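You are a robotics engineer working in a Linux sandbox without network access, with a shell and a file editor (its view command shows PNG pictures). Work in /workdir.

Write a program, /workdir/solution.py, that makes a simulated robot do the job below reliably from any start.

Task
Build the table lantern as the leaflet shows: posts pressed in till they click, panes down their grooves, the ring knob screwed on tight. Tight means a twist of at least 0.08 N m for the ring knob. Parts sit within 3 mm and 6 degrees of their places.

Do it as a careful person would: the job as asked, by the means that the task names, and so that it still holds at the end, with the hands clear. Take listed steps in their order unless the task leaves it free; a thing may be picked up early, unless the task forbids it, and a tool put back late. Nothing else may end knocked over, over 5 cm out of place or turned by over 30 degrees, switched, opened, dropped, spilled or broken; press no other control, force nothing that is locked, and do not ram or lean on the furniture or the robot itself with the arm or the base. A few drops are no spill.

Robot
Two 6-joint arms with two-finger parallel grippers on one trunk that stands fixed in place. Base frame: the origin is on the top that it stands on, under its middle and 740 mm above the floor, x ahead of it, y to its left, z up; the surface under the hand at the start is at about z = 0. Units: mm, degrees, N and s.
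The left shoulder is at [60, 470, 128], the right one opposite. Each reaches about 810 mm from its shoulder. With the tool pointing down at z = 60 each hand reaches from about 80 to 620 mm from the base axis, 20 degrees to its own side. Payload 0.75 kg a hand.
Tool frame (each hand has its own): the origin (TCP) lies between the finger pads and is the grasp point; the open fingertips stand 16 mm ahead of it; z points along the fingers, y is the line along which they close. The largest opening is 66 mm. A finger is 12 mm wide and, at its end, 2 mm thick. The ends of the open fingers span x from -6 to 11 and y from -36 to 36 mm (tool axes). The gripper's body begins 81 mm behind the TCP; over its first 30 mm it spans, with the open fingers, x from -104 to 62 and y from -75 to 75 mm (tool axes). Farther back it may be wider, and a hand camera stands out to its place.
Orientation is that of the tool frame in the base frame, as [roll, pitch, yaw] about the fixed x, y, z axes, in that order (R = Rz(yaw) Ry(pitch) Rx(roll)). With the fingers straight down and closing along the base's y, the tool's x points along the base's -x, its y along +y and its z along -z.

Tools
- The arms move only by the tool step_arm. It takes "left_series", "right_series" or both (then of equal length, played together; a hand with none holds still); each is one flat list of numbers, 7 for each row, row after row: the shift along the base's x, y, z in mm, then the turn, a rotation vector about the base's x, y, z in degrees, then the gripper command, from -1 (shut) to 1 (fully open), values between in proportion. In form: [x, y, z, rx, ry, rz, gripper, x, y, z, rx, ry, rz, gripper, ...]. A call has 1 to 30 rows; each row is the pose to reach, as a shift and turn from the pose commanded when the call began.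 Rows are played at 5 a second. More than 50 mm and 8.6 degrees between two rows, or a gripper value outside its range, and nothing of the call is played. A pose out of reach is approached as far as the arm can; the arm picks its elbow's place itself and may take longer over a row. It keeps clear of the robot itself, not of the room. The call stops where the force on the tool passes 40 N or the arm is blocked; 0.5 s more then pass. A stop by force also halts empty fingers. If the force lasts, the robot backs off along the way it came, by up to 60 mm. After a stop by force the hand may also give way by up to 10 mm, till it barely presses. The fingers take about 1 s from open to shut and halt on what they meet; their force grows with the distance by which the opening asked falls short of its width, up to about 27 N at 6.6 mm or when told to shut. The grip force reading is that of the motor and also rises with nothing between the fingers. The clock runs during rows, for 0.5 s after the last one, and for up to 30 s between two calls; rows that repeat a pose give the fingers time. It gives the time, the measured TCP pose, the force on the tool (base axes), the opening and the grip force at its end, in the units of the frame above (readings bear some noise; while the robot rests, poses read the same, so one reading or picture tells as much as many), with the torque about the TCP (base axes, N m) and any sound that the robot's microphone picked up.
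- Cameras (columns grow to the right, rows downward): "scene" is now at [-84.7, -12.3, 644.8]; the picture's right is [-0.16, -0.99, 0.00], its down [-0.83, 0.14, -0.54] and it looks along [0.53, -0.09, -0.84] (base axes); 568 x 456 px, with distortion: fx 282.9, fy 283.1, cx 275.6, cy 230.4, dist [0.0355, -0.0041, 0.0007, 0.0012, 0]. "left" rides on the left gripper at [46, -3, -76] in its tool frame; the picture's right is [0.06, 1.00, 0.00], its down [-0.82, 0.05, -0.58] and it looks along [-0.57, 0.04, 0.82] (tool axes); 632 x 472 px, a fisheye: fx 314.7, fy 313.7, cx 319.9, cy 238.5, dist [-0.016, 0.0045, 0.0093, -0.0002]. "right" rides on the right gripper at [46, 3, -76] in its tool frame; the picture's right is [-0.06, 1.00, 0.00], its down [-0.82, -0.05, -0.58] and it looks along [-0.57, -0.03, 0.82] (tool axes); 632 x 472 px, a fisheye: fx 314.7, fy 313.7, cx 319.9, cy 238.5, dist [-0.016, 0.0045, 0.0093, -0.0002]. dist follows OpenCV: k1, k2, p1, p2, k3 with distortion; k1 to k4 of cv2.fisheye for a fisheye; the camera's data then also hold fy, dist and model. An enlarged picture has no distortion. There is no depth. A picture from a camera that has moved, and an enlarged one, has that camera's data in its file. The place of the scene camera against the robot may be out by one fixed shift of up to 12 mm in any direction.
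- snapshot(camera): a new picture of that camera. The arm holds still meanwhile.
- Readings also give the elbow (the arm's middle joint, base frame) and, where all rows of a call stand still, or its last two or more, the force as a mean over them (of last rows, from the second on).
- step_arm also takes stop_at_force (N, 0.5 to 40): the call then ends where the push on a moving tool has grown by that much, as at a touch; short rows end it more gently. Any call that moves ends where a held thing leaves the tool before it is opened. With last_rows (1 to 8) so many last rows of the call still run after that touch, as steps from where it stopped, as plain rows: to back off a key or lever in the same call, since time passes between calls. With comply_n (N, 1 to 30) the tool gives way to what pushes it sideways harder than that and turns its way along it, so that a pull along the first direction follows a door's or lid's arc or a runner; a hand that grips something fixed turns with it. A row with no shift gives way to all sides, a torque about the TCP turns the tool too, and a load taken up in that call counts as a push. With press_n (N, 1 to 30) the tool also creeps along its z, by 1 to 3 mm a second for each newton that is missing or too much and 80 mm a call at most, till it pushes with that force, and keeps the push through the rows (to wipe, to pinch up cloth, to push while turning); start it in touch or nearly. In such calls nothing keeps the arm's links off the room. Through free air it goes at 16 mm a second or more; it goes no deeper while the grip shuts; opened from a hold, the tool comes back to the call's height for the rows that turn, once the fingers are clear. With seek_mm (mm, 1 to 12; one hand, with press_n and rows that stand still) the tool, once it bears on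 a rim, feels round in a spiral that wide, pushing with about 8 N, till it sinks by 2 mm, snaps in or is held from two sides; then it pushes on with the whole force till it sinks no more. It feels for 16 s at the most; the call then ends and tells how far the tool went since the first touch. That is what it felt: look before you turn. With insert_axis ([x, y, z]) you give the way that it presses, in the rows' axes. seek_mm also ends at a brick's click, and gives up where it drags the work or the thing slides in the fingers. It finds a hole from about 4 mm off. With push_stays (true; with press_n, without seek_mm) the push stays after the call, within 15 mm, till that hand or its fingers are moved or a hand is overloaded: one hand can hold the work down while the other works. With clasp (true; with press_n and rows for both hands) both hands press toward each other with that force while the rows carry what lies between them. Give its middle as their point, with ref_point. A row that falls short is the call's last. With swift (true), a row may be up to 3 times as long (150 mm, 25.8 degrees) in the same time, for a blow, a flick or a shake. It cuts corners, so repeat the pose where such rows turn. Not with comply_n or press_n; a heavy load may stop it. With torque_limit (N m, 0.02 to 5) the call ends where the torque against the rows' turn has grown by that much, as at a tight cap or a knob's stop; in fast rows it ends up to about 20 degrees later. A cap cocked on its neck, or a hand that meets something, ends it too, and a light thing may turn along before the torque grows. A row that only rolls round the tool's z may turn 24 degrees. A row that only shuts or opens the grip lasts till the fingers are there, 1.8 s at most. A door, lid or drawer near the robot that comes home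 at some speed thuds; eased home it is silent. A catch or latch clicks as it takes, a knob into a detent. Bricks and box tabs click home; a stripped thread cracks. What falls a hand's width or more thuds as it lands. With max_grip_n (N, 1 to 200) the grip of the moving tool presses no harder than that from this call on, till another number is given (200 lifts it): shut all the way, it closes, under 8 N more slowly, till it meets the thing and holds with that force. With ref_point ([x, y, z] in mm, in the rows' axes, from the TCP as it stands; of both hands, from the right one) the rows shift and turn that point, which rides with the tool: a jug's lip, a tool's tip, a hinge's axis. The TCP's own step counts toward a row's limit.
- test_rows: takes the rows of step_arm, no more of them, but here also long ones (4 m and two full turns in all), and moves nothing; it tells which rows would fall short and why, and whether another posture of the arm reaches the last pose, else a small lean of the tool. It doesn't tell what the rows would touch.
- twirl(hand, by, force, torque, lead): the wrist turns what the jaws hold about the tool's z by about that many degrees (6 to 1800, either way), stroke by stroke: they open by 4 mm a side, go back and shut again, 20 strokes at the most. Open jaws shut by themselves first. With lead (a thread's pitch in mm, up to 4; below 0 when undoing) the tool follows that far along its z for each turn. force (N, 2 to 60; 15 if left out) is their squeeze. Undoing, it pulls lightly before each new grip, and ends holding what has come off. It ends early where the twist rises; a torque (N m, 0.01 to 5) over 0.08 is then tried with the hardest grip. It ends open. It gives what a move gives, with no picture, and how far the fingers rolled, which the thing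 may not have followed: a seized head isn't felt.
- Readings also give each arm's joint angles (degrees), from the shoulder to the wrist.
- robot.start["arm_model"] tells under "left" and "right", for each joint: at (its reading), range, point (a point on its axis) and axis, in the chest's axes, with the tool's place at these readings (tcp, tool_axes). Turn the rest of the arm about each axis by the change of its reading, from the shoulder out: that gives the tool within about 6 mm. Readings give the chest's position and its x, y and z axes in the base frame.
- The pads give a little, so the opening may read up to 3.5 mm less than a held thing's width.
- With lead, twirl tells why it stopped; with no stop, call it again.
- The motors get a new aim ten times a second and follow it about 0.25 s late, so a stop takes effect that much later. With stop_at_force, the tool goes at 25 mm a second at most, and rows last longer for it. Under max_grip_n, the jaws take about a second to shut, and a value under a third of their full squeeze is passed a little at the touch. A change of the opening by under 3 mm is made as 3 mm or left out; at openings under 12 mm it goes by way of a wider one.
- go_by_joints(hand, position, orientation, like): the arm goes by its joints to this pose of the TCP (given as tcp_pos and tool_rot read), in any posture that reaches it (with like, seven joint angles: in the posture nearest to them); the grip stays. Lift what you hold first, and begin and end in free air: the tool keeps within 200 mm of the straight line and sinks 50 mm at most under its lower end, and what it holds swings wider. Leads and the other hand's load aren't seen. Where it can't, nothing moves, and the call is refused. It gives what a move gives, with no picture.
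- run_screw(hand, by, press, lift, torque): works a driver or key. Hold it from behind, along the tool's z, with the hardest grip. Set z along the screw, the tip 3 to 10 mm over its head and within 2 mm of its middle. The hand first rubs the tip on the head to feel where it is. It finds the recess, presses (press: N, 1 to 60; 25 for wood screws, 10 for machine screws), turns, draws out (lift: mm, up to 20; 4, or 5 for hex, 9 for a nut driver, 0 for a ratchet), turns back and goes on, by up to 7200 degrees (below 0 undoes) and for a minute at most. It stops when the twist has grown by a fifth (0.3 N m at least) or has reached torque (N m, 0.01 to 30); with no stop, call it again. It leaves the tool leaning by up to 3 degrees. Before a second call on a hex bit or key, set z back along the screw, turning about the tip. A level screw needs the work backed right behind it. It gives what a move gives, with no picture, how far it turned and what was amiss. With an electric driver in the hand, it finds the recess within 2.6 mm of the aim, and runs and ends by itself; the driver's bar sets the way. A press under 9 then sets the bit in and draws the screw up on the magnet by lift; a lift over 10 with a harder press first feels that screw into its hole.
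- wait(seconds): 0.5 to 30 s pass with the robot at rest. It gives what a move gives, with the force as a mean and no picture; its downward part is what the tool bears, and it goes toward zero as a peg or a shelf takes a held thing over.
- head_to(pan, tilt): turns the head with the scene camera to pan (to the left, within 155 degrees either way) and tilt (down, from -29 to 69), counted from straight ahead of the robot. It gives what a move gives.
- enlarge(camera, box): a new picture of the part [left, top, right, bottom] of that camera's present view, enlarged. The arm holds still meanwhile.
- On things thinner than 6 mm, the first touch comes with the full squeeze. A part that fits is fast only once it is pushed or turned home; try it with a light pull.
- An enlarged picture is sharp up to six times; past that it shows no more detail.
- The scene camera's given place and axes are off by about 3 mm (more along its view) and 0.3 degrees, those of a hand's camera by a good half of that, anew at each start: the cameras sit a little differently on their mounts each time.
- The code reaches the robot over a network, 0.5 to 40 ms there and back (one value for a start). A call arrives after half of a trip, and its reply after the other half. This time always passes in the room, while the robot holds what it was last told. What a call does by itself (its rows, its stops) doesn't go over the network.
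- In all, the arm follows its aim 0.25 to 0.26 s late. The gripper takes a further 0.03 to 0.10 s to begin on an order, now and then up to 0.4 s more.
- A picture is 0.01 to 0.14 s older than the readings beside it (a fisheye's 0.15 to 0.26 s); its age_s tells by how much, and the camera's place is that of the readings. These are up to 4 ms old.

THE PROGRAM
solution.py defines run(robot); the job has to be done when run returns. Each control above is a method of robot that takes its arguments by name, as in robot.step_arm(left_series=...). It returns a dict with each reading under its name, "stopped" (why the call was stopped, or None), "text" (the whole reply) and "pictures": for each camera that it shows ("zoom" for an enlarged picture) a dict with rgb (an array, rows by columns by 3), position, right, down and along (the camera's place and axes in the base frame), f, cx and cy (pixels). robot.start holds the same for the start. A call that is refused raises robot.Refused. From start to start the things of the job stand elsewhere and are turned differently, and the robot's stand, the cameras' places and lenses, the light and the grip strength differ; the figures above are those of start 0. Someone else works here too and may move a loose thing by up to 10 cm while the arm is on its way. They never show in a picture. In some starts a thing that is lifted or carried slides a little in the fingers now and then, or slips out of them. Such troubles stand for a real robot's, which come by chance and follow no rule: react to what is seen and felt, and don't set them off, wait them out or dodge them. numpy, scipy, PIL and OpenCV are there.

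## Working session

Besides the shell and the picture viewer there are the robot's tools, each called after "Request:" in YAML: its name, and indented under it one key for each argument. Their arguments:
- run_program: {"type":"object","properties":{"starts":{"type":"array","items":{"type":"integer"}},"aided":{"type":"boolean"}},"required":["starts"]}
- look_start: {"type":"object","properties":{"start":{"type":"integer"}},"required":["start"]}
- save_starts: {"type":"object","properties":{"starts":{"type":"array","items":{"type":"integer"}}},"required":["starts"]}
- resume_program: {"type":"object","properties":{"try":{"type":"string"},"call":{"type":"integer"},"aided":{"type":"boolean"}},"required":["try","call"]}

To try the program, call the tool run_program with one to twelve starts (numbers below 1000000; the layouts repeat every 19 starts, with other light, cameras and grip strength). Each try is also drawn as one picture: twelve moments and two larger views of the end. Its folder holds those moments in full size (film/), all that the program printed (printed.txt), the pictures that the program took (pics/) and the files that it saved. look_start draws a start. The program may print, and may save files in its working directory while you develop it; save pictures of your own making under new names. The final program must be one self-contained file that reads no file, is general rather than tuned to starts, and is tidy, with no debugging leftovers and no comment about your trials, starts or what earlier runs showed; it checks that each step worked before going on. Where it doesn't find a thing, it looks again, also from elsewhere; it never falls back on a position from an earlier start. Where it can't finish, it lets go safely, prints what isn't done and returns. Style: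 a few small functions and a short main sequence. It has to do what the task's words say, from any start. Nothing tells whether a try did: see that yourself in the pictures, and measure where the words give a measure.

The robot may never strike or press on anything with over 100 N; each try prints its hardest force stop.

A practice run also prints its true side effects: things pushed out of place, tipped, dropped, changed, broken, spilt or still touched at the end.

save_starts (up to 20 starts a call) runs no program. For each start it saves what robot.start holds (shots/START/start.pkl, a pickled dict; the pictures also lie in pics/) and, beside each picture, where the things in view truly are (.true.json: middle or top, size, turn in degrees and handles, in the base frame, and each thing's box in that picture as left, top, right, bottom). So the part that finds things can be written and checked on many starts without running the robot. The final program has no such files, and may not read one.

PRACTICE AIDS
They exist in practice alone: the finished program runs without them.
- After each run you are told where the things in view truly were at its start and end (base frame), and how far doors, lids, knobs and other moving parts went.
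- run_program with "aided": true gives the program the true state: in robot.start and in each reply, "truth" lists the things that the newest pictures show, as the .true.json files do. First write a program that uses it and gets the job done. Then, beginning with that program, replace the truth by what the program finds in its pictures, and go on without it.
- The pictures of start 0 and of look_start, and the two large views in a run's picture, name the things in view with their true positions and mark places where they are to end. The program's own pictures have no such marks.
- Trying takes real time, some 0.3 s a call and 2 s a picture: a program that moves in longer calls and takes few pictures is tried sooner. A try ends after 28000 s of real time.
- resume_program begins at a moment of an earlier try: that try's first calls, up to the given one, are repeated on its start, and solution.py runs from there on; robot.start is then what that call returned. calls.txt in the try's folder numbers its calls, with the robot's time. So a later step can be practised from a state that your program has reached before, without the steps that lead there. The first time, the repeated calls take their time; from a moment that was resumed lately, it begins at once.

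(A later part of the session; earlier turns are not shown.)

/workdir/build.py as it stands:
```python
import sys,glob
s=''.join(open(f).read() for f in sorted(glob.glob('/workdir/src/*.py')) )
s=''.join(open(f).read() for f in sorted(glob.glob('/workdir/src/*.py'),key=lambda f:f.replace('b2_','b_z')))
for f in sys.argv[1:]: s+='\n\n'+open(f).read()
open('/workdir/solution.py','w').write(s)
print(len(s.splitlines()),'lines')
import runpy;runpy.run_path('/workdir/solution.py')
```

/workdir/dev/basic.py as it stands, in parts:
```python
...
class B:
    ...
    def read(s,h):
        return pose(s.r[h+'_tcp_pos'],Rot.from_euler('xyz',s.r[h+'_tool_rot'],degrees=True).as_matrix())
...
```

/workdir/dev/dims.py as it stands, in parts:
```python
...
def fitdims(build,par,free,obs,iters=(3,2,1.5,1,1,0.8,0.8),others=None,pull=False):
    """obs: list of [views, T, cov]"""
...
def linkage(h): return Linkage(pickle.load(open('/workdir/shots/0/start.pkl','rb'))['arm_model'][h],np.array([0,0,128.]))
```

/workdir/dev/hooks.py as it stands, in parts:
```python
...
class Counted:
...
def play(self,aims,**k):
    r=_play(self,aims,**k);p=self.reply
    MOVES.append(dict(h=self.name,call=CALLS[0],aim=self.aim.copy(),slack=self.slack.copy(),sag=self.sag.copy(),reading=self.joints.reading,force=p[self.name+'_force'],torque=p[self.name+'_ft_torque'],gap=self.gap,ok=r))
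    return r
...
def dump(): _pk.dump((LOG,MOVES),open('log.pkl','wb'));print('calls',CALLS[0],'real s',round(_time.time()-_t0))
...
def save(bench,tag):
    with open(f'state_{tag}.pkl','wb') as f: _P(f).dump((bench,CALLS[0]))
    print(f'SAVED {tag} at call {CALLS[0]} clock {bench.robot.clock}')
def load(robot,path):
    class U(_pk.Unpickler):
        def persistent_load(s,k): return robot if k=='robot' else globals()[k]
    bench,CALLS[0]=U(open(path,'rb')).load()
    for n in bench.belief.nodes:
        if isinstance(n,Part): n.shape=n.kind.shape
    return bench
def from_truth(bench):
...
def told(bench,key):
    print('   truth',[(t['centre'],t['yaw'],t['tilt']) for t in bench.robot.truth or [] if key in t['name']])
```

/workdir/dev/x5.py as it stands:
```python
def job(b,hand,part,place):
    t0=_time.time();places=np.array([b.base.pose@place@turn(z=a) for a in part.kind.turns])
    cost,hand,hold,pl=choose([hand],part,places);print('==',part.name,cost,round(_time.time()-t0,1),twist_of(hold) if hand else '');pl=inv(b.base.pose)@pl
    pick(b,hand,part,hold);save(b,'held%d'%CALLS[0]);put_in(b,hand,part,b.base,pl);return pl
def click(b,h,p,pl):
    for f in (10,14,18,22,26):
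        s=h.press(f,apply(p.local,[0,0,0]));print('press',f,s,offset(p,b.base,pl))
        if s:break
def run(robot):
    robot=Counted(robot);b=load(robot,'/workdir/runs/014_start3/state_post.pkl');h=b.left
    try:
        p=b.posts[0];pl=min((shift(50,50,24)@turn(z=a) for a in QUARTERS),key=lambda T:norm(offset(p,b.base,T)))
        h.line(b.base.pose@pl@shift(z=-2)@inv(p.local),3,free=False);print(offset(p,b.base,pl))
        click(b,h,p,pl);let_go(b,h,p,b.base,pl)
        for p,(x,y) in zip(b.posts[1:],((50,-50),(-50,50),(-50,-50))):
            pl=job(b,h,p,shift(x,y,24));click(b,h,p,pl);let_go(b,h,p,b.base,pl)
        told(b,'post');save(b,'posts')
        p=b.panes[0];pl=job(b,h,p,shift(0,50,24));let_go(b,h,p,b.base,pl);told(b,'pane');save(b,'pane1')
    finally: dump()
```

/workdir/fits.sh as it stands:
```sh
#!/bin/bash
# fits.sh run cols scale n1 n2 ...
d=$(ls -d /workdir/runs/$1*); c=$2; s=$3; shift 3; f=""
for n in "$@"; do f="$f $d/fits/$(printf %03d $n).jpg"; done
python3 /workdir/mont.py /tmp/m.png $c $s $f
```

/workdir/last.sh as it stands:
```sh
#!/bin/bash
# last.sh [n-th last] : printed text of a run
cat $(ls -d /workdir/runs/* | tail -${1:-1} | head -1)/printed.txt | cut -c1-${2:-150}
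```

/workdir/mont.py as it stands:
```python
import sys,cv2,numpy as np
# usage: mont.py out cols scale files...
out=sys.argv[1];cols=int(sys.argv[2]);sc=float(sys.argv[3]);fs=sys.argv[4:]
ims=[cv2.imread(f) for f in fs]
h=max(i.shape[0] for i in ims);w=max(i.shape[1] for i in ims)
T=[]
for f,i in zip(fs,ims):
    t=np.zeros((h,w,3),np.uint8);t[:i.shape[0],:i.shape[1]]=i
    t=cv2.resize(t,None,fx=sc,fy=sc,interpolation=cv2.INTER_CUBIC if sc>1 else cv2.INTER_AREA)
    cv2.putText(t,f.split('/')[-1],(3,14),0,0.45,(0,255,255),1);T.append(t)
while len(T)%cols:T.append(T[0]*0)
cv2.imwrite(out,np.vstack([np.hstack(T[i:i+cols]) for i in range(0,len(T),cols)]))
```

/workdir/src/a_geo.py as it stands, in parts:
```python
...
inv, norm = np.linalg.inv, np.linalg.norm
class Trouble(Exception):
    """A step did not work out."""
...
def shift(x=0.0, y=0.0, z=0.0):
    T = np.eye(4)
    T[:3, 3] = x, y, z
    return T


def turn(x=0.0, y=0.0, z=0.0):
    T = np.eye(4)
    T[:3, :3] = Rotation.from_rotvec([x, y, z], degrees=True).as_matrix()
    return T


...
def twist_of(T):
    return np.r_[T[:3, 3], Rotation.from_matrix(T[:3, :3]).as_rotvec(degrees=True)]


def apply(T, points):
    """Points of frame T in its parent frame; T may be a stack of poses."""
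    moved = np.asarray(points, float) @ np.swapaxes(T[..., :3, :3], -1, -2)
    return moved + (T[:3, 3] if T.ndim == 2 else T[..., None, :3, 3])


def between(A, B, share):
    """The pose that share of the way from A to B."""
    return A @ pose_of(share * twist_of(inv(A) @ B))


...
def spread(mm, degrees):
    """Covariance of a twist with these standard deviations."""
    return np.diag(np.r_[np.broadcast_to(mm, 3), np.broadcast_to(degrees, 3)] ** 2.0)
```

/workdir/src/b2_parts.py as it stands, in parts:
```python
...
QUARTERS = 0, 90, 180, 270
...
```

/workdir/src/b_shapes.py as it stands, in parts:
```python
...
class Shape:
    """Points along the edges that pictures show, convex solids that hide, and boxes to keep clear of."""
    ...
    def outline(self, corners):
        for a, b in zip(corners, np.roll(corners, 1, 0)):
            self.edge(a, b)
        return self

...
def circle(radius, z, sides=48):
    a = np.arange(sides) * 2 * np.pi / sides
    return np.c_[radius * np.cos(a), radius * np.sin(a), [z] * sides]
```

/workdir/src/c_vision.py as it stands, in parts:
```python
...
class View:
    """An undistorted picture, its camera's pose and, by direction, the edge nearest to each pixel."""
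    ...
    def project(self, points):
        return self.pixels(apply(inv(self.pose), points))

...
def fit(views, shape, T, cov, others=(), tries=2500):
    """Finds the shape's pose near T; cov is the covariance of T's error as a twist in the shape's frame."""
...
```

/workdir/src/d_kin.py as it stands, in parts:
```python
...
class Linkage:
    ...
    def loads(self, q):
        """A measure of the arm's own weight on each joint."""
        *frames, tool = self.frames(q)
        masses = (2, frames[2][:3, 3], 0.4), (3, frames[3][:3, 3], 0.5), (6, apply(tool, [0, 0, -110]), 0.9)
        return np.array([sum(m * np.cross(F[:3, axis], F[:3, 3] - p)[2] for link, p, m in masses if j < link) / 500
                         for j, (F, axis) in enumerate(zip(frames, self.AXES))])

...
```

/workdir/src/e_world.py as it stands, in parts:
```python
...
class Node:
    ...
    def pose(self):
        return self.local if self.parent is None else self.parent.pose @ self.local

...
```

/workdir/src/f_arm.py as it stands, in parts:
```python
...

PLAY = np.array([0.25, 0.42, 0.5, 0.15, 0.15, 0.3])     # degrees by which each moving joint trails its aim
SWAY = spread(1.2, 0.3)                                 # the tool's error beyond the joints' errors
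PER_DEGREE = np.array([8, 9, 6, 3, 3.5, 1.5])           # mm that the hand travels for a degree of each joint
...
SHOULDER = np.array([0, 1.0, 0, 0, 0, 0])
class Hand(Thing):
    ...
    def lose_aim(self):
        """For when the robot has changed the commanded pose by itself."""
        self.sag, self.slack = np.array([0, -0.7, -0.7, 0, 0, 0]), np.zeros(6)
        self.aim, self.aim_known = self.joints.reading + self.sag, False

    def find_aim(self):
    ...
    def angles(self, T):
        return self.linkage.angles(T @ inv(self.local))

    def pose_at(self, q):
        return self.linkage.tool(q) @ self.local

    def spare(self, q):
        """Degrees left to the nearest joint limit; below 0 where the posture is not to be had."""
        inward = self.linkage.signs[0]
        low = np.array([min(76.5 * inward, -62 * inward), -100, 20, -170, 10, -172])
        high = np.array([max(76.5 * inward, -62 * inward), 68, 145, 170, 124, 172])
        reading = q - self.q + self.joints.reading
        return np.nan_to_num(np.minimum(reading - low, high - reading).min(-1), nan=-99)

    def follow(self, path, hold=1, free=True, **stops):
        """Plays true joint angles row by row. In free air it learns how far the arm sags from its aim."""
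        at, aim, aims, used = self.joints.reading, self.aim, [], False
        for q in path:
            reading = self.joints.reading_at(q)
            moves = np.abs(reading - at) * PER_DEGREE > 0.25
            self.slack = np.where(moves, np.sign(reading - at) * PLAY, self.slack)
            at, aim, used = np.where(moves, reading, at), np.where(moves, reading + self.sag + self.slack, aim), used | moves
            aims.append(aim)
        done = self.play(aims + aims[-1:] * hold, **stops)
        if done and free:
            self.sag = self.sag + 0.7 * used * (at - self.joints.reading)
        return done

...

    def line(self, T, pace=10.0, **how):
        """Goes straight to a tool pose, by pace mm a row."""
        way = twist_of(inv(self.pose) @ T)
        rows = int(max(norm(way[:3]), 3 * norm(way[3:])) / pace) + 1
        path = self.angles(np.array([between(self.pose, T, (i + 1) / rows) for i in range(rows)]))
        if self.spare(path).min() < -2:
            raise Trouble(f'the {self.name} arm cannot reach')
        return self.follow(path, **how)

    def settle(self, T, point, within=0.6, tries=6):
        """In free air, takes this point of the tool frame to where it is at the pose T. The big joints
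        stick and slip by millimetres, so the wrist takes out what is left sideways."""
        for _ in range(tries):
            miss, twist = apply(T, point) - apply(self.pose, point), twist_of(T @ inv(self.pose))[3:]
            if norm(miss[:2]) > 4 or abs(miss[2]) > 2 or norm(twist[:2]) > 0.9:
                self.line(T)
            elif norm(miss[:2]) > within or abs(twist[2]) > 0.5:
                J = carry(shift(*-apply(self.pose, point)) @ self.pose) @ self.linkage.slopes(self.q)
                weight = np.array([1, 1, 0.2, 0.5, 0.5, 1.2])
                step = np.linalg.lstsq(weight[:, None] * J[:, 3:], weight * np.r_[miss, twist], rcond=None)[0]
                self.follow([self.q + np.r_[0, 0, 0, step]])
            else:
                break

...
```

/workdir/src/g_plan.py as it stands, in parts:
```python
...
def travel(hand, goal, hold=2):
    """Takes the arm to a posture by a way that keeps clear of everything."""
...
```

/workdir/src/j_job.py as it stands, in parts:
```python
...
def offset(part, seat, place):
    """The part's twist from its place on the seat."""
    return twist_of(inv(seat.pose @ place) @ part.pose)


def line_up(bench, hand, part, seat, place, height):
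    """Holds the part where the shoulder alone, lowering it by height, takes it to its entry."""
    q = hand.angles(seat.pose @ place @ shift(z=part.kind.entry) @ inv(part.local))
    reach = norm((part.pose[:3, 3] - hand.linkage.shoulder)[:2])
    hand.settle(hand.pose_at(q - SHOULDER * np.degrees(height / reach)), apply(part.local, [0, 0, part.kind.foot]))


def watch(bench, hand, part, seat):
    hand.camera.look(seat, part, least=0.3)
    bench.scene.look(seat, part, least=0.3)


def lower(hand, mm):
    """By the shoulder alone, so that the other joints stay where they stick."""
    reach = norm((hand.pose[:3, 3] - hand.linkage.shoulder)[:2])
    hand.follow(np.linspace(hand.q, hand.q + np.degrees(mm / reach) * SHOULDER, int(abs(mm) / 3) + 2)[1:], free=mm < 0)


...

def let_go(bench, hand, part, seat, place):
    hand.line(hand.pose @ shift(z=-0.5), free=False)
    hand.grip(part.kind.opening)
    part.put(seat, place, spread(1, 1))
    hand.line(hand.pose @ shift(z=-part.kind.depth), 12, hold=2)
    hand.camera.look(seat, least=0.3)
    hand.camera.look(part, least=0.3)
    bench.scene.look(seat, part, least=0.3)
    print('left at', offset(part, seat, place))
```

```bash
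cd /workdir && python3 - <<'E'
s=open('src/f_arm.py').read()
s=s.replace('''PLAY = np.array([0.25, 0.42, 0.5, 0.15, 0.15, 0.3])     # degrees by which each moving joint trails its aim
''','''PLAY = np.array([0.35, 0.17, 0.43, 0.08, 0.08, 0.26])   # degrees by which each moving joint trails its aim,
DRAG = np.array([0, 0.38, 0, 0, 0, 0])                  # more of that for each unit of load,
SAG = np.array([0, 0.82, 0.53, 0.5, 0.5, 0])            # and degrees by which it gives way to that load
''')
s=s.replace('''        self.sag, self.slack = np.array([0, -0.7, -0.7, 0, 0, 0]), np.zeros(6)
        self.aim, self.aim_known = self.joints.reading + self.sag, False
''','''        self.bias = np.zeros(6)
        self.aim, self.aim_known = self.aim_for(self.joints.reading, 0), False

    def aim_for(self, reading, way):
        """What to command so that joints that move this way (1 or -1) come to rest at these readings."""
        load = self.linkage.loads(reading)
        return reading + self.bias - SAG * load + way * (PLAY + DRAG * np.abs(load))
''')
s=s.replace('''            self.slack = np.where(moves, np.sign(reading - at) * PLAY, self.slack)
            at, aim, used = np.where(moves, reading, at), np.where(moves, reading + self.sag + self.slack, aim), used | moves
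''','''            aim = np.where(moves, self.aim_for(reading, np.sign(reading - at)), aim)
            at, used = np.where(moves, reading, at), used | moves
''')
s=s.replace("self.sag = self.sag + 0.7 * used * (at - self.joints.reading)","self.bias = self.bias + 0.4 * used * (at - self.joints.reading)")
s=s.replace("within=0.6, tries=6","within=0.8, tries=5")
s=s.replace('''    def line(self, T, pace=10.0, **how):
        """Goes straight to a tool pose, by pace mm a row."""
        way = twist_of(inv(self.pose) @ T)
        rows = int(max(norm(way[:3]), 3 * norm(way[3:])) / pace) + 1
        path = self.angles(np.array([between(self.pose, T, (i + 1) / rows) for i in range(rows)]))
        if self.spare(path).min() < -2:
            raise Trouble(f'the {self.name} arm cannot reach')
        return self.follow(path, **how)
''','''    def straight(self, start, end, pace):
        """The postures along the straight way between two tool poses, pace mm apart."""
        way = twist_of(inv(start) @ end)
        rows = int(max(norm(way[:3]), 3 * norm(way[3:])) / pace) + 1
        path = self.angles(np.array([between(start, end, (i + 1) / rows) for i in range(rows)]))
        if self.spare(path).min() < -2:
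            raise Trouble(f'the {self.name} arm cannot reach')
        return path

    def line(self, T, pace=10.0, **how):
        return self.follow(self.straight(self.pose, T, pace), **how)
''')
open('src/f_arm.py','w').write(s)
s=open('src/j_job.py').read()
i=s.index('def lower');j=s.index('def let_go')
s=s[:i]+'''def enter(hand, part, seat, place, depth):
    """Lowers the part to this depth below its entry, at first by the shoulder alone, so that the other
    joints stay where they stick."""
    drop = offset(part, seat, place)[2] - part.kind.entry + 4
    reach = norm((part.pose[:3, 3] - hand.linkage.shoulder)[:2])
    arc = np.linspace(hand.q, hand.q + np.degrees(drop / reach) * SHOULDER, 5)[1:]
    end = seat.pose @ place @ shift(z=part.kind.entry - depth) @ inv(part.local)
    hand.follow([*arc, arc[-1], *hand.straight(hand.pose_at(arc[-1]), end, 3)], free=False)


def put_in(bench, hand, part, seat, place):
    kind = part.kind
    travel(hand, hand.angles(seat.pose @ place @ shift(z=kind.entry) @ inv(part.local)) - 3 * SHOULDER)
    watch(bench, hand, part, seat)
    for attempt in range(4):
        line_up(bench, hand, part, seat, place, 5)
        print('hover', offset(part, seat, place))
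        watch(bench, hand, part, seat)
        line_up(bench, hand, part, seat, place, 4)
        print('hover', offset(part, seat, place))
        enter(hand, part, seat, place, 10)
        print('enter', offset(part, seat, place), hand.reply[hand.name + '_force'])
        if offset(part, seat, place)[2] < kind.entry - 4.5:
            break
        hand.line(seat.pose @ place @ shift(z=kind.entry + 10) @ inv(part.local), 5)
    else:
        raise Trouble('no entry')
    for z in [z for z in (105, 80, 40) if z < kind.entry] + [-2]:
        hand.line(seat.pose @ place @ shift(z=z) @ inv(part.local), 4, free=False)
        print('down', z, offset(part, seat, place), hand.reply[hand.name + '_force'], hand.reply[hand.name + '_ft_torque'])
        if offset(part, seat, place)[2] > z + 6:
            raise Trouble('stuck')


'''+s[j:]
open('src/j_job.py','w').write(s)
s=open('dev/hooks.py').read()
s=s.replace("slack=self.slack.copy(),sag=self.sag.copy()","bias=self.bias.copy()")
s=s.replace("        if isinstance(n,Part): n.shape=n.kind.shape","        if isinstance(n,Part): n.shape=n.kind.shape\n        if isinstance(n,Hand) and not hasattr(n,'bias'): n.bias=np.zeros(6)")
open('dev/hooks.py','w').write(s)
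s=open('dev/x5.py').read()
i=s.index("def run")
s=s[:i]+'''def run(robot):
    robot=Counted(robot);b=load(robot,'/workdir/runs/015_start3/state_held111.pkl');h=b.left
    try:
        p=b.posts[1];pl=min((shift(50,-50,24)@turn(z=a) for a in QUARTERS),key=lambda T:abs(h.angles(b.base.pose@T@inv(p.local))[5]))
        put_in(b,h,p,b.base,pl);click(b,h,p,pl);let_go(b,h,p,b.base,pl)
        for p,(x,y) in zip(b.posts[2:],((-50,50),(-50,-50))):
            pl=job(b,h,p,shift(x,y,24));click(b,h,p,pl);let_go(b,h,p,b.base,pl)
        told(b,'post');save(b,'posts')
        p=b.panes[0];pl=job(b,h,p,shift(0,50,24));let_go(b,h,p,b.base,pl);told(b,'pane');save(b,'pane1')
    finally: dump()
'''
open('dev/x5.py','w').write(s)
E
python3 build.py dev/hooks.py dev/x5.py; head -3 runs/015_start3/calls.txt;  sed -n 20,23p runs/015_start3/calls.txt; wc -l runs/015_start3/calls.txt
```

```text
1148 lines
1 0.8 s go_by_joints
2 4.7 s step_arm
3 4.7 s enlarge
20 29.8 s enlarge
21 35.2 s step_arm
22 35.2 s enlarge
23 39.3 s step_arm
156 runs/015_start3/calls.txt
```

Request:
resume_program:
  try: "015_start3"
  call: 111
  aided: true

```text
start 3: the program crashed; ended at 284 s after 111 calls; force stops 0; side effects: ln pane0 is still touched; picture: runs/016_start3/film.png
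truly, at the start (base frame, mm): cast lantern base middle [212.0, 26.0, 17.0], turned 39.0 degrees; snowflake pane middle [383.0, 376.0, 64.0], turned -9.0 degrees; snowflake pane middle [375.0, 326.0, 64.0], turned -9.0 degrees; snowflake pane middle [367.0, 277.0, 64.0], turned -9.0 degrees; snowflake pane middle [359.0, 228.0, 64.0], turned -9.0 degrees; beeswax candle middle [195.0, -303.0, 35.0], turned 161.0 degrees; top frame middle [139.0, -179.0, 6.0], turned -176.0 degrees; lantern roof middle [375.0, -184.0, 38.0], turned -60.0 degrees; corner post middle [196.0, 308.0, 76.0], turned -124.0 degrees; corner post middle [168.0, 266.0, 76.0], turned -124.0 degrees; corner post middle [141.0, 225.0, 76.0], turned -124.0 degrees; corner post middle [113.0, 183.0, 76.0], turned -124.0 degrees; ring knob middle [392.0, -331.0, 8.0], turned 67.0 degrees; pane board middle [371.0, 300.0, 13.0], turned -99.0 degrees; lantern leaflet middle [581.0, 10.0, 133.0], turned -89.0 degrees; post board middle [154.0, 246.0, 11.0], turned -124.0 degrees
truly, at the end (base frame, mm): cast lantern base middle [212.0, 26.0, 17.0], turned 39.0 degrees; snowflake pane middle [183.0, 63.0, 197.0], turned 39.0 degrees; snowflake pane middle [375.0, 326.0, 64.0], turned -9.0 degrees; snowflake pane middle [367.0, 277.0, 64.0], turned -9.0 degrees; snowflake pane middle [359.0, 228.0, 64.0], turned -9.0 degrees; beeswax candle middle [211.0, 25.0, 59.0], turned 99.0 degrees; top frame middle [139.0, -179.0, 6.0], turned -176.0 degrees; lantern roof middle [375.0, -184.0, 38.0], turned -60.0 degrees; corner post middle [219.0, 96.0, 79.0], turned -51.0 degrees; corner post middle [282.0, 19.0, 79.0], turned -51.0 degrees; corner post middle [141.0, 33.0, 79.0], turned -141.0 degrees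; corner post middle [205.0, -44.0, 79.0], turned -140.0 degrees; ring knob middle [392.0, -331.0, 8.0], turned 67.0 degrees; post board middle [154.0, 247.0, 11.0], turned -124.0 degrees; pane board middle [371.0, 300.0, 13.0], turned -99.0 degrees; lantern leaflet middle [581.0, 10.0, 133.0], turned -89.0 degrees
241 d[-1.  -1.5  0.7 -0.1  1.  -0.2] chi11 sd[0.5 0.5 0.7 0.3 0.2 0.3]
  [049 c204] left>pane 0.83 n116 d[ 0.9 -1.  -0.5 -0.4  0.1 -0.2] chi3 sd[0.9 0.4 0.7 0.2 0.3 0.2]
  [050 c206] left>pane 0.91 n124 d[0.1 1.9 0.7 1.2 0.  0.3] chi23 sd[1.  0.3 0.8 0.2 0.3 0.1]
  [051 c209] left>pane 0.62 n253 d[-0.6  3.6 -0.6  0.   0.2  0.2] chi27 sd[0.7 0.3 0.9 0.2 0.3 0.1]
gap 1.8 hold error [ 0.2 -3.   0.6 -0.2 -0.1  0.1]
  [052 c212] left>pane 0.96 n122 d[ 0.1  6.3  0.   3.9 -0.  -0.2] chi2 sd[1.9 0.2 1.2 0.1 1.1 0.1]
  [053 c213] scene>pane 0.60 n425 d[ 5.  -2.  -3.4 -1.  -2.4 -0.1] chi26 sd[0.8 0.7 0.9 0.2 0.5 0.3]
held [ 0.4 -2.8 -0.7  3.5  2.1  0.5] 1.8
SAVED held213 at call 213 clock 267.8
  [054 c215] left>base 0.74 n739 d[-0.8 -3.1  0.4 -0.4  0.2  0.2] chi3 sd[0.5 0.6 1.  0.2 0.2 0.3]
  [055 c215] left>pane 0.85 n142 d[ 0.5 -0.3 -0.4 -0.2  0.1 -0. ] chi2 sd[1.  0.2 1.1 0.1 0.5 0.1]
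  [056 c216] scene>base 0.80 n1190 d[ 0.1 -0.   0.  -0.  -0.   0. ] chi0 sd[0.2 0.1 0.4 0.1 0.1 0.1]
  [057 c216] scene>pane 0.35 n216 d[-6.4 -2.2 -2.4  0.7  0.3  0.6] chi50 sd[1.  0.4 1.2 0.2 0.5 0.3]
hover [  0.3  -0.1 129.4  -0.6   0.4   0. ]
  [058 c219] left>base 0.76 n793 d[-0.3  0.5 -1.8  0.6 -0.2  0.6] chi23 sd[0.4 0.4 0.8 0.1 0.2 0.2]
  [059 c219] left>pane 0.77 n140 d[ 0.5 -0.1 -0.4 -0.  -0.  -0. ] chi1 sd[1.  0.1 1.  0.1 0.5 0.1]
  [060 c220] scene>base 0.80 n1248 d[ 0.   0.   0.1 -0.  -0.  -0. ] chi0 sd[0.2 0.1 0.4 0.1 0.1 0.1]
  [061 c220] scene>pane 0.32 n210 d[-3.  -0.6 -0.4 -0.2  1.3 -0. ] chi15 sd[0.9 0.3 1.1 0.1 0.5 0.2]
hover [ -0.4  -0.1 129.8  -0.7   0.6  -0.1]
enter [ -0.4  -0.9 114.9   0.1   0.2   0.1] [1.5, -3.6, 0.6]
down 105 [ -1.2  -2.2 114.4  -1.    0.6   0.3] [0.5, -1.9, 8.4] [0.23, -0.09, 0.07]
calls 222 real s 285
Traceback (most recent call last):
  File "solution.py", line 1147, in run
    p=b.panes[0];pl=job(b,h,p,shift(0,50,24));let_go(b,h,p,b.base,pl);told(b,'pane');save(b,'pane1')
                    ~~~^^^^^^^^^^^^^^^^^^^^^^
  File "solution.py", line 1134, in job
    pick(b,hand,part,hold);save(b,'held%d'%CALLS[0]);put_in(b,hand,part,b.base,pl);return pl
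                                                     ~~~~~~^^^^^^^^^^^^^^^^^^^^^^^
  File "solution.py", line 1031, in put_in
    raise Trouble('stuck')
<run_path>.Trouble: stuck
```

```bash
cd /workdir && ./last.sh 1 150 | grep -v '^  \[' | head -50; ./fits.sh 016 3 0.7 48 49 51 52 53 60; ls runs/016_start3/pics | tail -3
```

```text
hover [ 0.7 -0.3 17.1 -0.5 -0.3  0.2]
hover [ 0.5 -0.3 17.  -0.4 -0.3  0.2]
enter [-0.4  0.6  4.8  0.1 -0.1 -0.7] [1.5, -3.3, -0.8]
down -2 [-0.3 -0.   0.2  0.  -0.1 -0.5] [-0.7, 2.0, 4.5] [0.0, -0.03, 0.0]
   ~~ ['heard: snap']
press 10  snap [ 0.1  0.2 -1.   0.1 -0.1 -0.4]
left at [ 0.   0.1 -0.7 -0.  -0.  -0.2]
== post 5.124000691523924 0.1 [ -0.4   0.   91.6   0.  160.    0. ]
gap 15.3 hold error [ 0.2 -0.2  0.3  0.1  0.2  0. ]
held [ 0.2 -0.3  0.7 -0.   0.3  0.1] 15.3
SAVED held140 at call 140 clock 180.8
hover [ 1.  -0.3 17.9  0.  -0.8  0. ]
hover [ 0.6  0.9 18.6  0.2 -0.8 -0.1]
enter [ 0.3  0.4  6.1 -0.  -0.1 -0.1] [0.0, -1.4, 0.4]
down -2 [ 0.5  0.1  0.5  0.  -0.1 -0. ] [-0.5, 0.7, 5.9] [0.16, 0.05, 0.0]
   ~~ ['heard: snap']
press 10  snap [ 0.7  0.7 -0.7  0.2 -0.2  0.1]
left at [ 0.1 -0.1 -0.7 -0.1 -0.2  0. ]
== post 4.706743545394529 0.1 [ -0.4   0.   91.6   0.  160.    0. ]
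gap 15.3 hold error [ 0.5 -0.3  2.4  0.4  0.   0.1]
held [ 0.3 -0.1  2.6  0.4  0.1 -0.3] 15.3
SAVED held177 at call 177 clock 220.7
hover [ 2.3 -1.5 19.   0.1 -0.5 -0.4]
hover [-0.4  0.5 15.   0.4  0.   0.2]
enter [-0.1  0.7  3.3  0.1 -0.1  0. ] [-0.3, 1.1, 1.1]
down -2 [-0.   0.7 -0.4  0.1 -0.1  0. ] [-0.3, 0.8, 5.7] [0.24, 0.01, 0.0]
   ~~ ['heard: snap']
press 10  snap [ 0.3  0.5 -1.6  0.1 -0.2  0. ]
left at [ 0.1 -0.1 -0.9 -0.  -0.2  0.1]
   truth [([219.0, 96.0, 79.0], -51.0, 0), ([282.0, 19.0, 79.0], -51.0, 0), ([141.0, 33.0, 79.0], -141.0, 0), ([205.0, -44.0, 79.0], -140.0, 0), ([154
SAVED posts at call 201 clock 249.9
== pane 3.1547224987749938 0.1 [   5.5    0.    94.2   -0.  -170.    -0. ]
gap 1.8 hold error [ 0.2 -3.   0.6 -0.2 -0.1  0.1]
held [ 0.4 -2.8 -0.7  3.5  2.1  0.5] 1.8
SAVED held213 at call 213 clock 267.8
hover [  0.3  -0.1 129.4  -0.6   0.4   0. ]
hover [ -0.4  -0.1 129.8  -0.7   0.6  -0.1]
enter [ -0.4  -0.9 114.9   0.1   0.2   0.1] [1.5, -3.6, 0.6]
down 105 [ -1.2  -2.2 114.4  -1.    0.6   0.3] [0.5, -1.9, 8.4] [0.23, -0.09, 0.07]
calls 222 real s 285
Traceback (most recent call last):
  File "solution.py", line 1147, in run
    p=b.panes[0];pl=job(b,h,p,shift(0,50,24));let_go(b,h,p,b.base,pl);told(b,'pane');save(b,'pane1')
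                    ~~~^^^^^^^^^^^^^^^^^^^^^^
  File "solution.py", line 1134, in job
    pick(b,hand,part,hold);save(b,'held%d'%CALLS[0]);put_in(b,hand,part,b.base,pl);return pl
254_zoom.png
255_zoom.json
255_zoom.png
```

View /tmp/m.png

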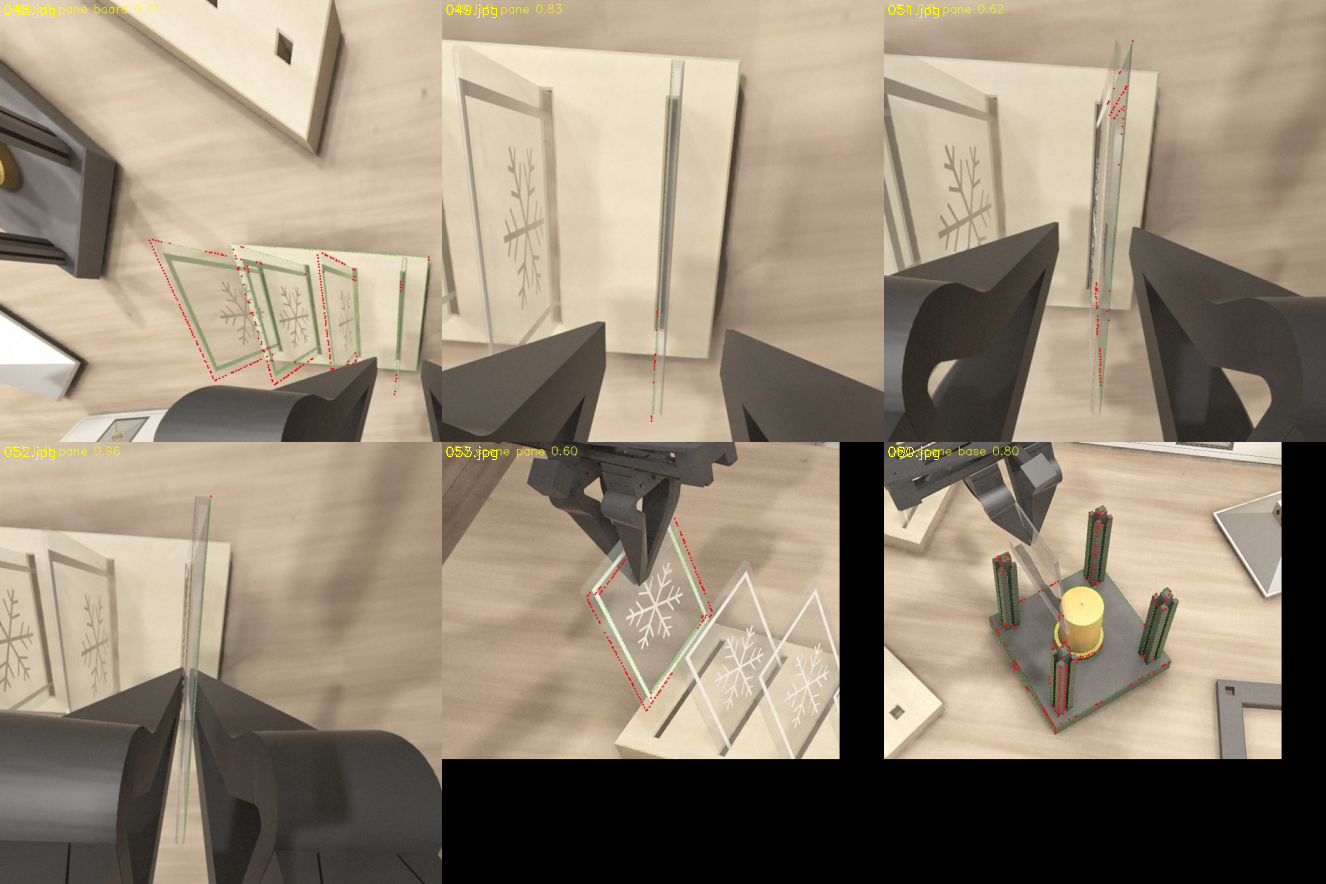

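```bash
cd /workdir && cat dev/dims.py | head -60; ls runs/016_start3/pics | grep -c png; ls runs/016_start3/pics | grep zoom.png | tail -12 | tr '\n' ' '; python3 - <<'E'
import cv2,numpy as np
a=cv2.imread('/workdir/runs/016_start3/fits/049.jpg');b=cv2.imread('/workdir/runs/016_start3/fits/053.jpg');print(a.shape,b.shape)
a=cv2.resize(a[40:560,0:260],None,fx=1.7,fy=1.7,interpolation=cv2.INTER_CUBIC);b=cv2.resize(b[90:450,190:560],None,fx=2.4,fy=2.4,interpolation=cv2.INTER_CUBIC)
h=min(len(a),len(b));cv2.imwrite('/tmp/m.png',np.hstack([a[:h],b[:h]]))
E
```

```text
import sys,pickle; sys.path.insert(0,'/workdir/dev')
for f in ('a_geo','b_shapes','c_vision'): exec(open(f'/workdir/src/{f}.py').read())
np.set_printoptions(precision=2,suppress=True,linewidth=170)
def campose(p):
    T=np.eye(4);T[:3,:3]=Rotation.from_matrix(np.array([p['right'],p['down'],p['along']]).T).as_matrix();T[:3,3]=p['position'];return T
def draw(view,shape,T,others=(),sc=1.0,col=(0,255,0),im=None):
    if im is None: im=cv2.resize(((view.rgb/255.)**0.75*255).astype(np.uint8)[:,:,::-1],None,fx=sc,fy=sc,interpolation=cv2.INTER_CUBIC).copy()
    s=visible(view,shape,T,others,3000)
    if len(s[0]):
        d=misfit(view,s,T[None],False)[0]
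        for p,e in zip(view.project(apply(T,s[0])),d):
            cv2.circle(im,tuple(np.rint((p+.5)*sc-.5).astype(int)),0 if sc<1.3 else 1,col if e<1.5 else (0,0,255),-1)
    return im
def tile(ims,cols,out):
    h=max(i.shape[0] for i in ims);w=max(i.shape[1] for i in ims);T=[]
    for i in ims:
        t=np.zeros((h,w,3),np.uint8);t[:i.shape[0],:i.shape[1]]=i;T.append(t)
    while len(T)%cols:T.append(T[0]*0)
    cv2.imwrite(out,np.vstack([np.hstack(T[i:i+cols]) for i in range(0,len(T),cols)]))
def backproj(view,px,z):
    d=view.pose[:3,:3]@np.r_[(np.array(px)-view.centre)/view.f,1];o=view.pose[:3,3]
    return o+d*(z-o[2])/d[2]
from scipy.spatial import cKDTree
def fitdims(build,par,free,obs,iters=(3,2,1.5,1,1,0.8,0.8),others=None,pull=False):
    """obs: list of [views, T, cov]"""
    par=dict(par)
    for reach in iters:
        S=build(**par);D=[]
        for k in free:
            S2=build(**{**par,k:par[k]+1e-3});i=cKDTree(np.c_[S2.points,np.abs(S2.along)]).query(np.c_[S.points,np.abs(S.along)])[1]
            d=(S2.points[i]-S.points)/1e-3;d[norm(d,axis=1)>5]=0;D.append(d)
        tree=cKDTree(S.points)
        n=len(free)+6*len(obs);H=np.zeros((n,n));g=np.zeros(n);sc=[]
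        for o,(views,T,cov) in enumerate(obs):
            for v in views:
                s=visible(v,S,T,others(o,v) if others else (),1500)
                if not len(s[0]): continue
                d,a,J=(x[0].astype(float) for x in misfit(v,s,T[None]));idx=tree.query(s[0])[1]
                A=np.zeros((len(d),n));A[:,len(free)+6*o:len(free)+6*o+6]=J
                for k in range(len(free)):A[:,k]=(J[:,:3]*D[k][idx]).sum(1)
                w=1/(1+(d/reach)**2)**2;H+=A.T*w@A;g+=A.T*w@a;sc.append(np.exp(-d**2/2).mean())
            sl=slice(len(free)+6*o,len(free)+6*o+6);H[sl,sl]+=inv(cov)*(30 if pull else 1);g[sl]-=30*inv(cov)@twist_of(T) if pull else 0
        H[:len(free),:len(free)]+=np.eye(len(free))*1
        x=np.linalg.solve(H,g)
        for k,dx in zip(free,x):par[k]+=dx
        for o,ob in enumerate(obs):ob[1]=ob[1]@pose_of(x[len(free)+6*o:len(free)+6*o+6])
    sd=np.sqrt(np.diag(inv(H)))
    print({k:f'{par[k]:.2f}+-{s:.2f}' for k,s in zip(free,sd)},np.round(sc,2) if len(sc)<10 else np.mean(sc))
    return par
for f in ('b2_parts','d_kin'): exec(open(f'/workdir/src/{f}.py').read())
def readpose(r,h):
    R=shift(*r[h+'_tcp_pos']);R[:3,:3]=Rotation.from_euler('xyz',r[h+'_tool_rot'],degrees=True).as_matrix();return R
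def linkage(h): return Linkage(pickle.load(open('/workdir/shots/0/start.pkl','rb'))['arm_model'][h],np.array([0,0,128.]))
44
233_zoom.png 234_zoom.png 237_zoom.png 238_zoom.png 240_zoom.png 243_zoom.png 247_zoom.png 248_zoom.png 250_zoom.png 251_zoom.png 254_zoom.png 255_zoom.png (632, 632, 3) (453, 568, 3)
```

View /tmp/m.png

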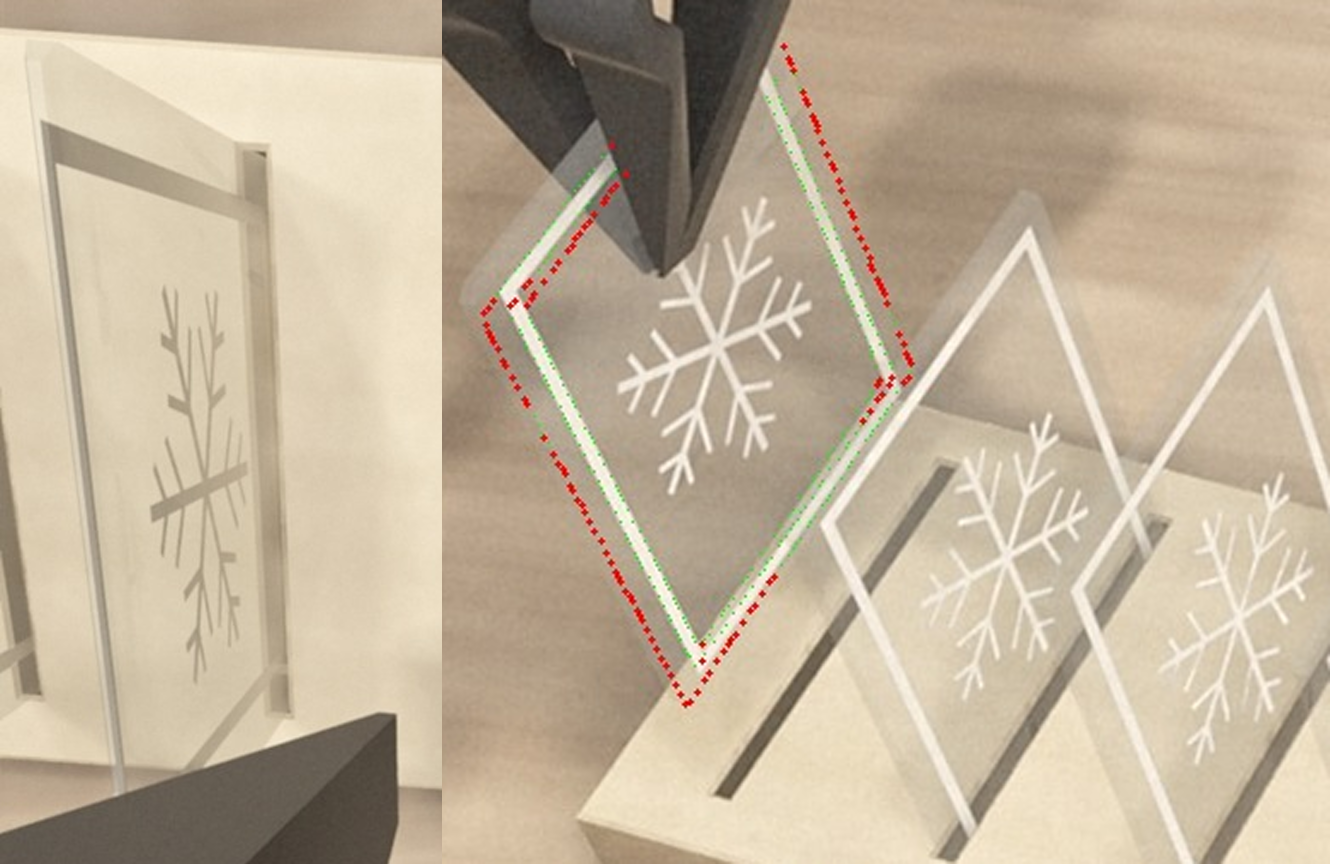

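```bash
cd /workdir && cat > /tmp/r.py <<'E'
exec(open('/workdir/dev/dims.py').read())
import json
L,M=pickle.load(open('/workdir/runs/016_start3/log.pkl','rb'))
def load(n):
    p=json.load(open(f'/workdir/runs/016_start3/pics/{n}_zoom.json'));p['rgb']=cv2.imread(f'/workdir/runs/016_start3/pics/{n}_zoom.png')[:,:,::-1];return p
p=load(248);v=View(p,np.eye(4));T=L[53]['rel']
def pane(w=39.5,t=3,lo=6,hi=108,y=0):
    S=Shape()
    for h,a,b in((w,lo,hi),(w-t,lo+t,hi-t)): S.outline(np.array([[h,y,a],[h,y,b],[-h,y,b],[-h,y,a]]))
    return S
f=fit([v],pane(),T,spread([3,2,4],[2,2,2]));print(f.score,twist_of(inv(T)@f.pose))
ob=[[[v],f.pose,spread(3,1)]];par=fitdims(pane,dict(w=39.5,t=3,lo=6,hi=108,y=0),['t','hi'],ob);T=ob[0][1]
s=7;X,Z=np.meshgrid(np.arange(-52*s,52*s)/s,np.arange(122*s,-8*s,-1)/s)
px=v.project(apply(T,np.c_[X.ravel(),0*X.ravel(),Z.ravel()])).reshape(*X.shape,2).astype(np.float32)
im=cv2.remap(np.ascontiguousarray(p['rgb'][:,:,::-1]),px[...,0],px[...,1],cv2.INTER_CUBIC)
im=np.clip((im.astype(float)-90)*2.2,0,255).astype(np.uint8)
for x in range(-50,51,10):
    for z in range(-3,121,10): cv2.circle(im,((x+52)*s,(122-z)*s),1,(0,0,255),-1)
cv2.rectangle(im,(int((52-45.5)*s),8*s),(int((52+45.5)*s),122*s),(0,200,0),1)
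cv2.imwrite('/tmp/m.png',im)
E
python3 /tmp/r.py
```

```text
0.7953826630174314 [-1.09 -1.54 -0.01 -2.84  2.22  0.02]
{'t': '3.27+-0.07', 'hi': '109.45+-0.70'} [0.8]
```

View /tmp/m.png

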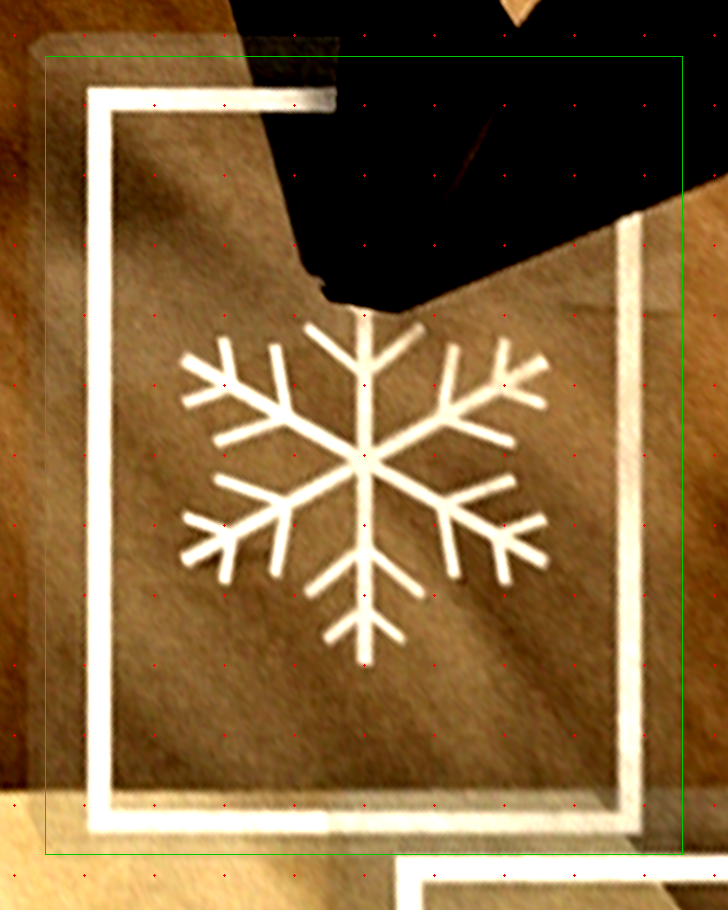

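```bash
cd /workdir && python3 - <<'E'
import json
for s in range(19):
    th=json.load(open(f'/workdir/shots/{s}/pics/000_scene.true.json'))['things']
    print(s,[round(t['yaw']) for t in th if 'pane' in t['name']],[ (round(t['yaw']),t['centre'][:2]) for t in th if 'leaflet' in t['name'] or 'post b' in t['name']])
print([t for t in th if 'leaflet' in t['name']],[t for t in th if 'snow' in t['name']][0])
E
ls runs/002_start0/pics runs/003_start0/pics | grep png | tr '\n' ' '
```

```text
0 [-2, -2, -2, -2, -92] [(-111, [234.0, 238.0]), (-92, [617.0, 22.0])]
1 [-7, -7, -7, -7, -97] [(-86, [520.0, 34.0]), (-113, [136.0, 302.0])]
2 [-4, -4, -4, -4, -94] [(-89, [525.0, 41.0]), (-111, [33.0, 186.0])]
3 [-9, -9, -9, -9, -99] [(-89, [581.0, 10.0]), (-124, [154.0, 246.0])]
4 [-3, -3, -3, -3, -93] [(-91, [450.0, -57.0]), (-100, [58.0, 242.0])]
5 [-6, -6, -6, -6, -96] [(-108, [237.0, 303.0]), (-93, [617.0, 126.0])]
6 [-2, -2, -2, -2, -92] [(-122, [238.0, 333.0]), (-90, [612.0, 64.0])]
7 [1, 1, 1, 1, -89] [(-91, [572.0, 24.0]), (-100, [125.0, 175.0])]
8 [7, 7, 7, 7, -83] [(-90, [576.0, 9.0]), (-125, [106.0, 169.0])]
9 [1, 1, 1, 1, -89] [(-71, [181.0, 172.0]), (-90, [629.0, -113.0])]
10 [-9, -9, -9, -9, -99] [(-90, [521.0, -30.0]), (-77, [126.0, 163.0])]
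11 [-7, -7, -7, -7, -97] [(-88, [578.0, 75.0]), (-60, [97.0, 188.0])]
12 [3, 3, 3, 3, -87] [(-92, [232.0, 220.0]), (-90, [624.0, -11.0])]
13 [-6, -6, -6, -6, -96] [(-100, [142.0, 159.0]), (-89, [631.0, -47.0])]
14 [-3, -3, -3, -3, -93] [(-113, [172.0, 109.0]), (-90, [627.0, -77.0])]
15 [1, 1, 1, 1, -89] [(-102, [171.0, 278.0]), (-90, [621.0, 70.0])]
16 [16, 16, 16, 16, -74] [(-100, [178.0, 288.0]), (-91, [556.0, 74.0])]
17 [2, 2, 2, 2, -88] [(-92, [131.0, 241.0]), (-89, [574.0, 28.0])]
18 [12, 12, 12, 12, -78] [(-84, [216.0, 242.0]), (-91, [624.0, 6.0])]
[{'name': 'lantern leaflet', 'centre': [624.0, 6.0, 133.0], 'size': [420.0, 193.0, 265.0], 'yaw': -91.0, 'tilt': 0, 'foot_top_z': [0.0, 265.0], 'box': [180, 69, 332, 186]}] {'name': 'snowflake pane', 'centre': [389.0, 288.0, 64.0], 'size': [91.0, 3.0, 114.0], 'yaw': 12.0, 'tilt': 2, 'foot_top_z': [7.0, 121.0], 'box': [145, 185, 162, 234]}
000_left.png 000_right.png 000_scene.png 002_scene.png 000_left.png 000_right.png 000_scene.png 002_scene.png 003_zoom.png 004_zoom.png 005_zoom.png 006_zoom.png 007_zoom.png 008_zoom.png 009_zoom.png 010_zoom.png 011_zoom.png 012_zoom.png 013_zoom.png 014_zoom.png 015_zoom.png 
```

```bash
cd /workdir && python3 mont.py /tmp/m.png 4 0.3 runs/003_start0/pics/0{03,04,05,06,07,08,09,10,11,12,13,14}_zoom.png
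```

```text
(no output)
```

View /tmp/m.png

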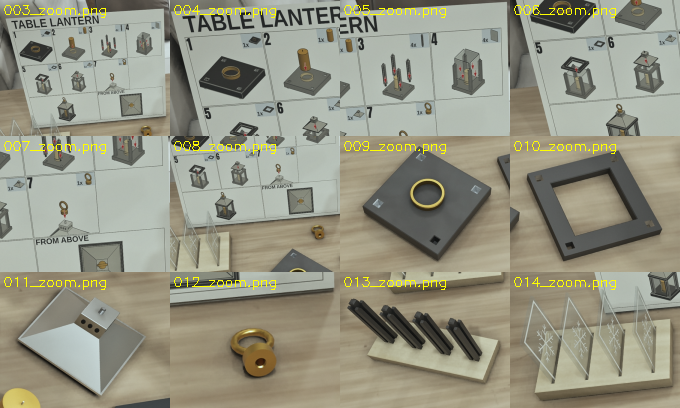

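```bash
cd /workdir && python3 mont.py /tmp/m.png 2 1.1 runs/003_start0/pics/0{05,07}_zoom.png
```

```text
(no output)
```

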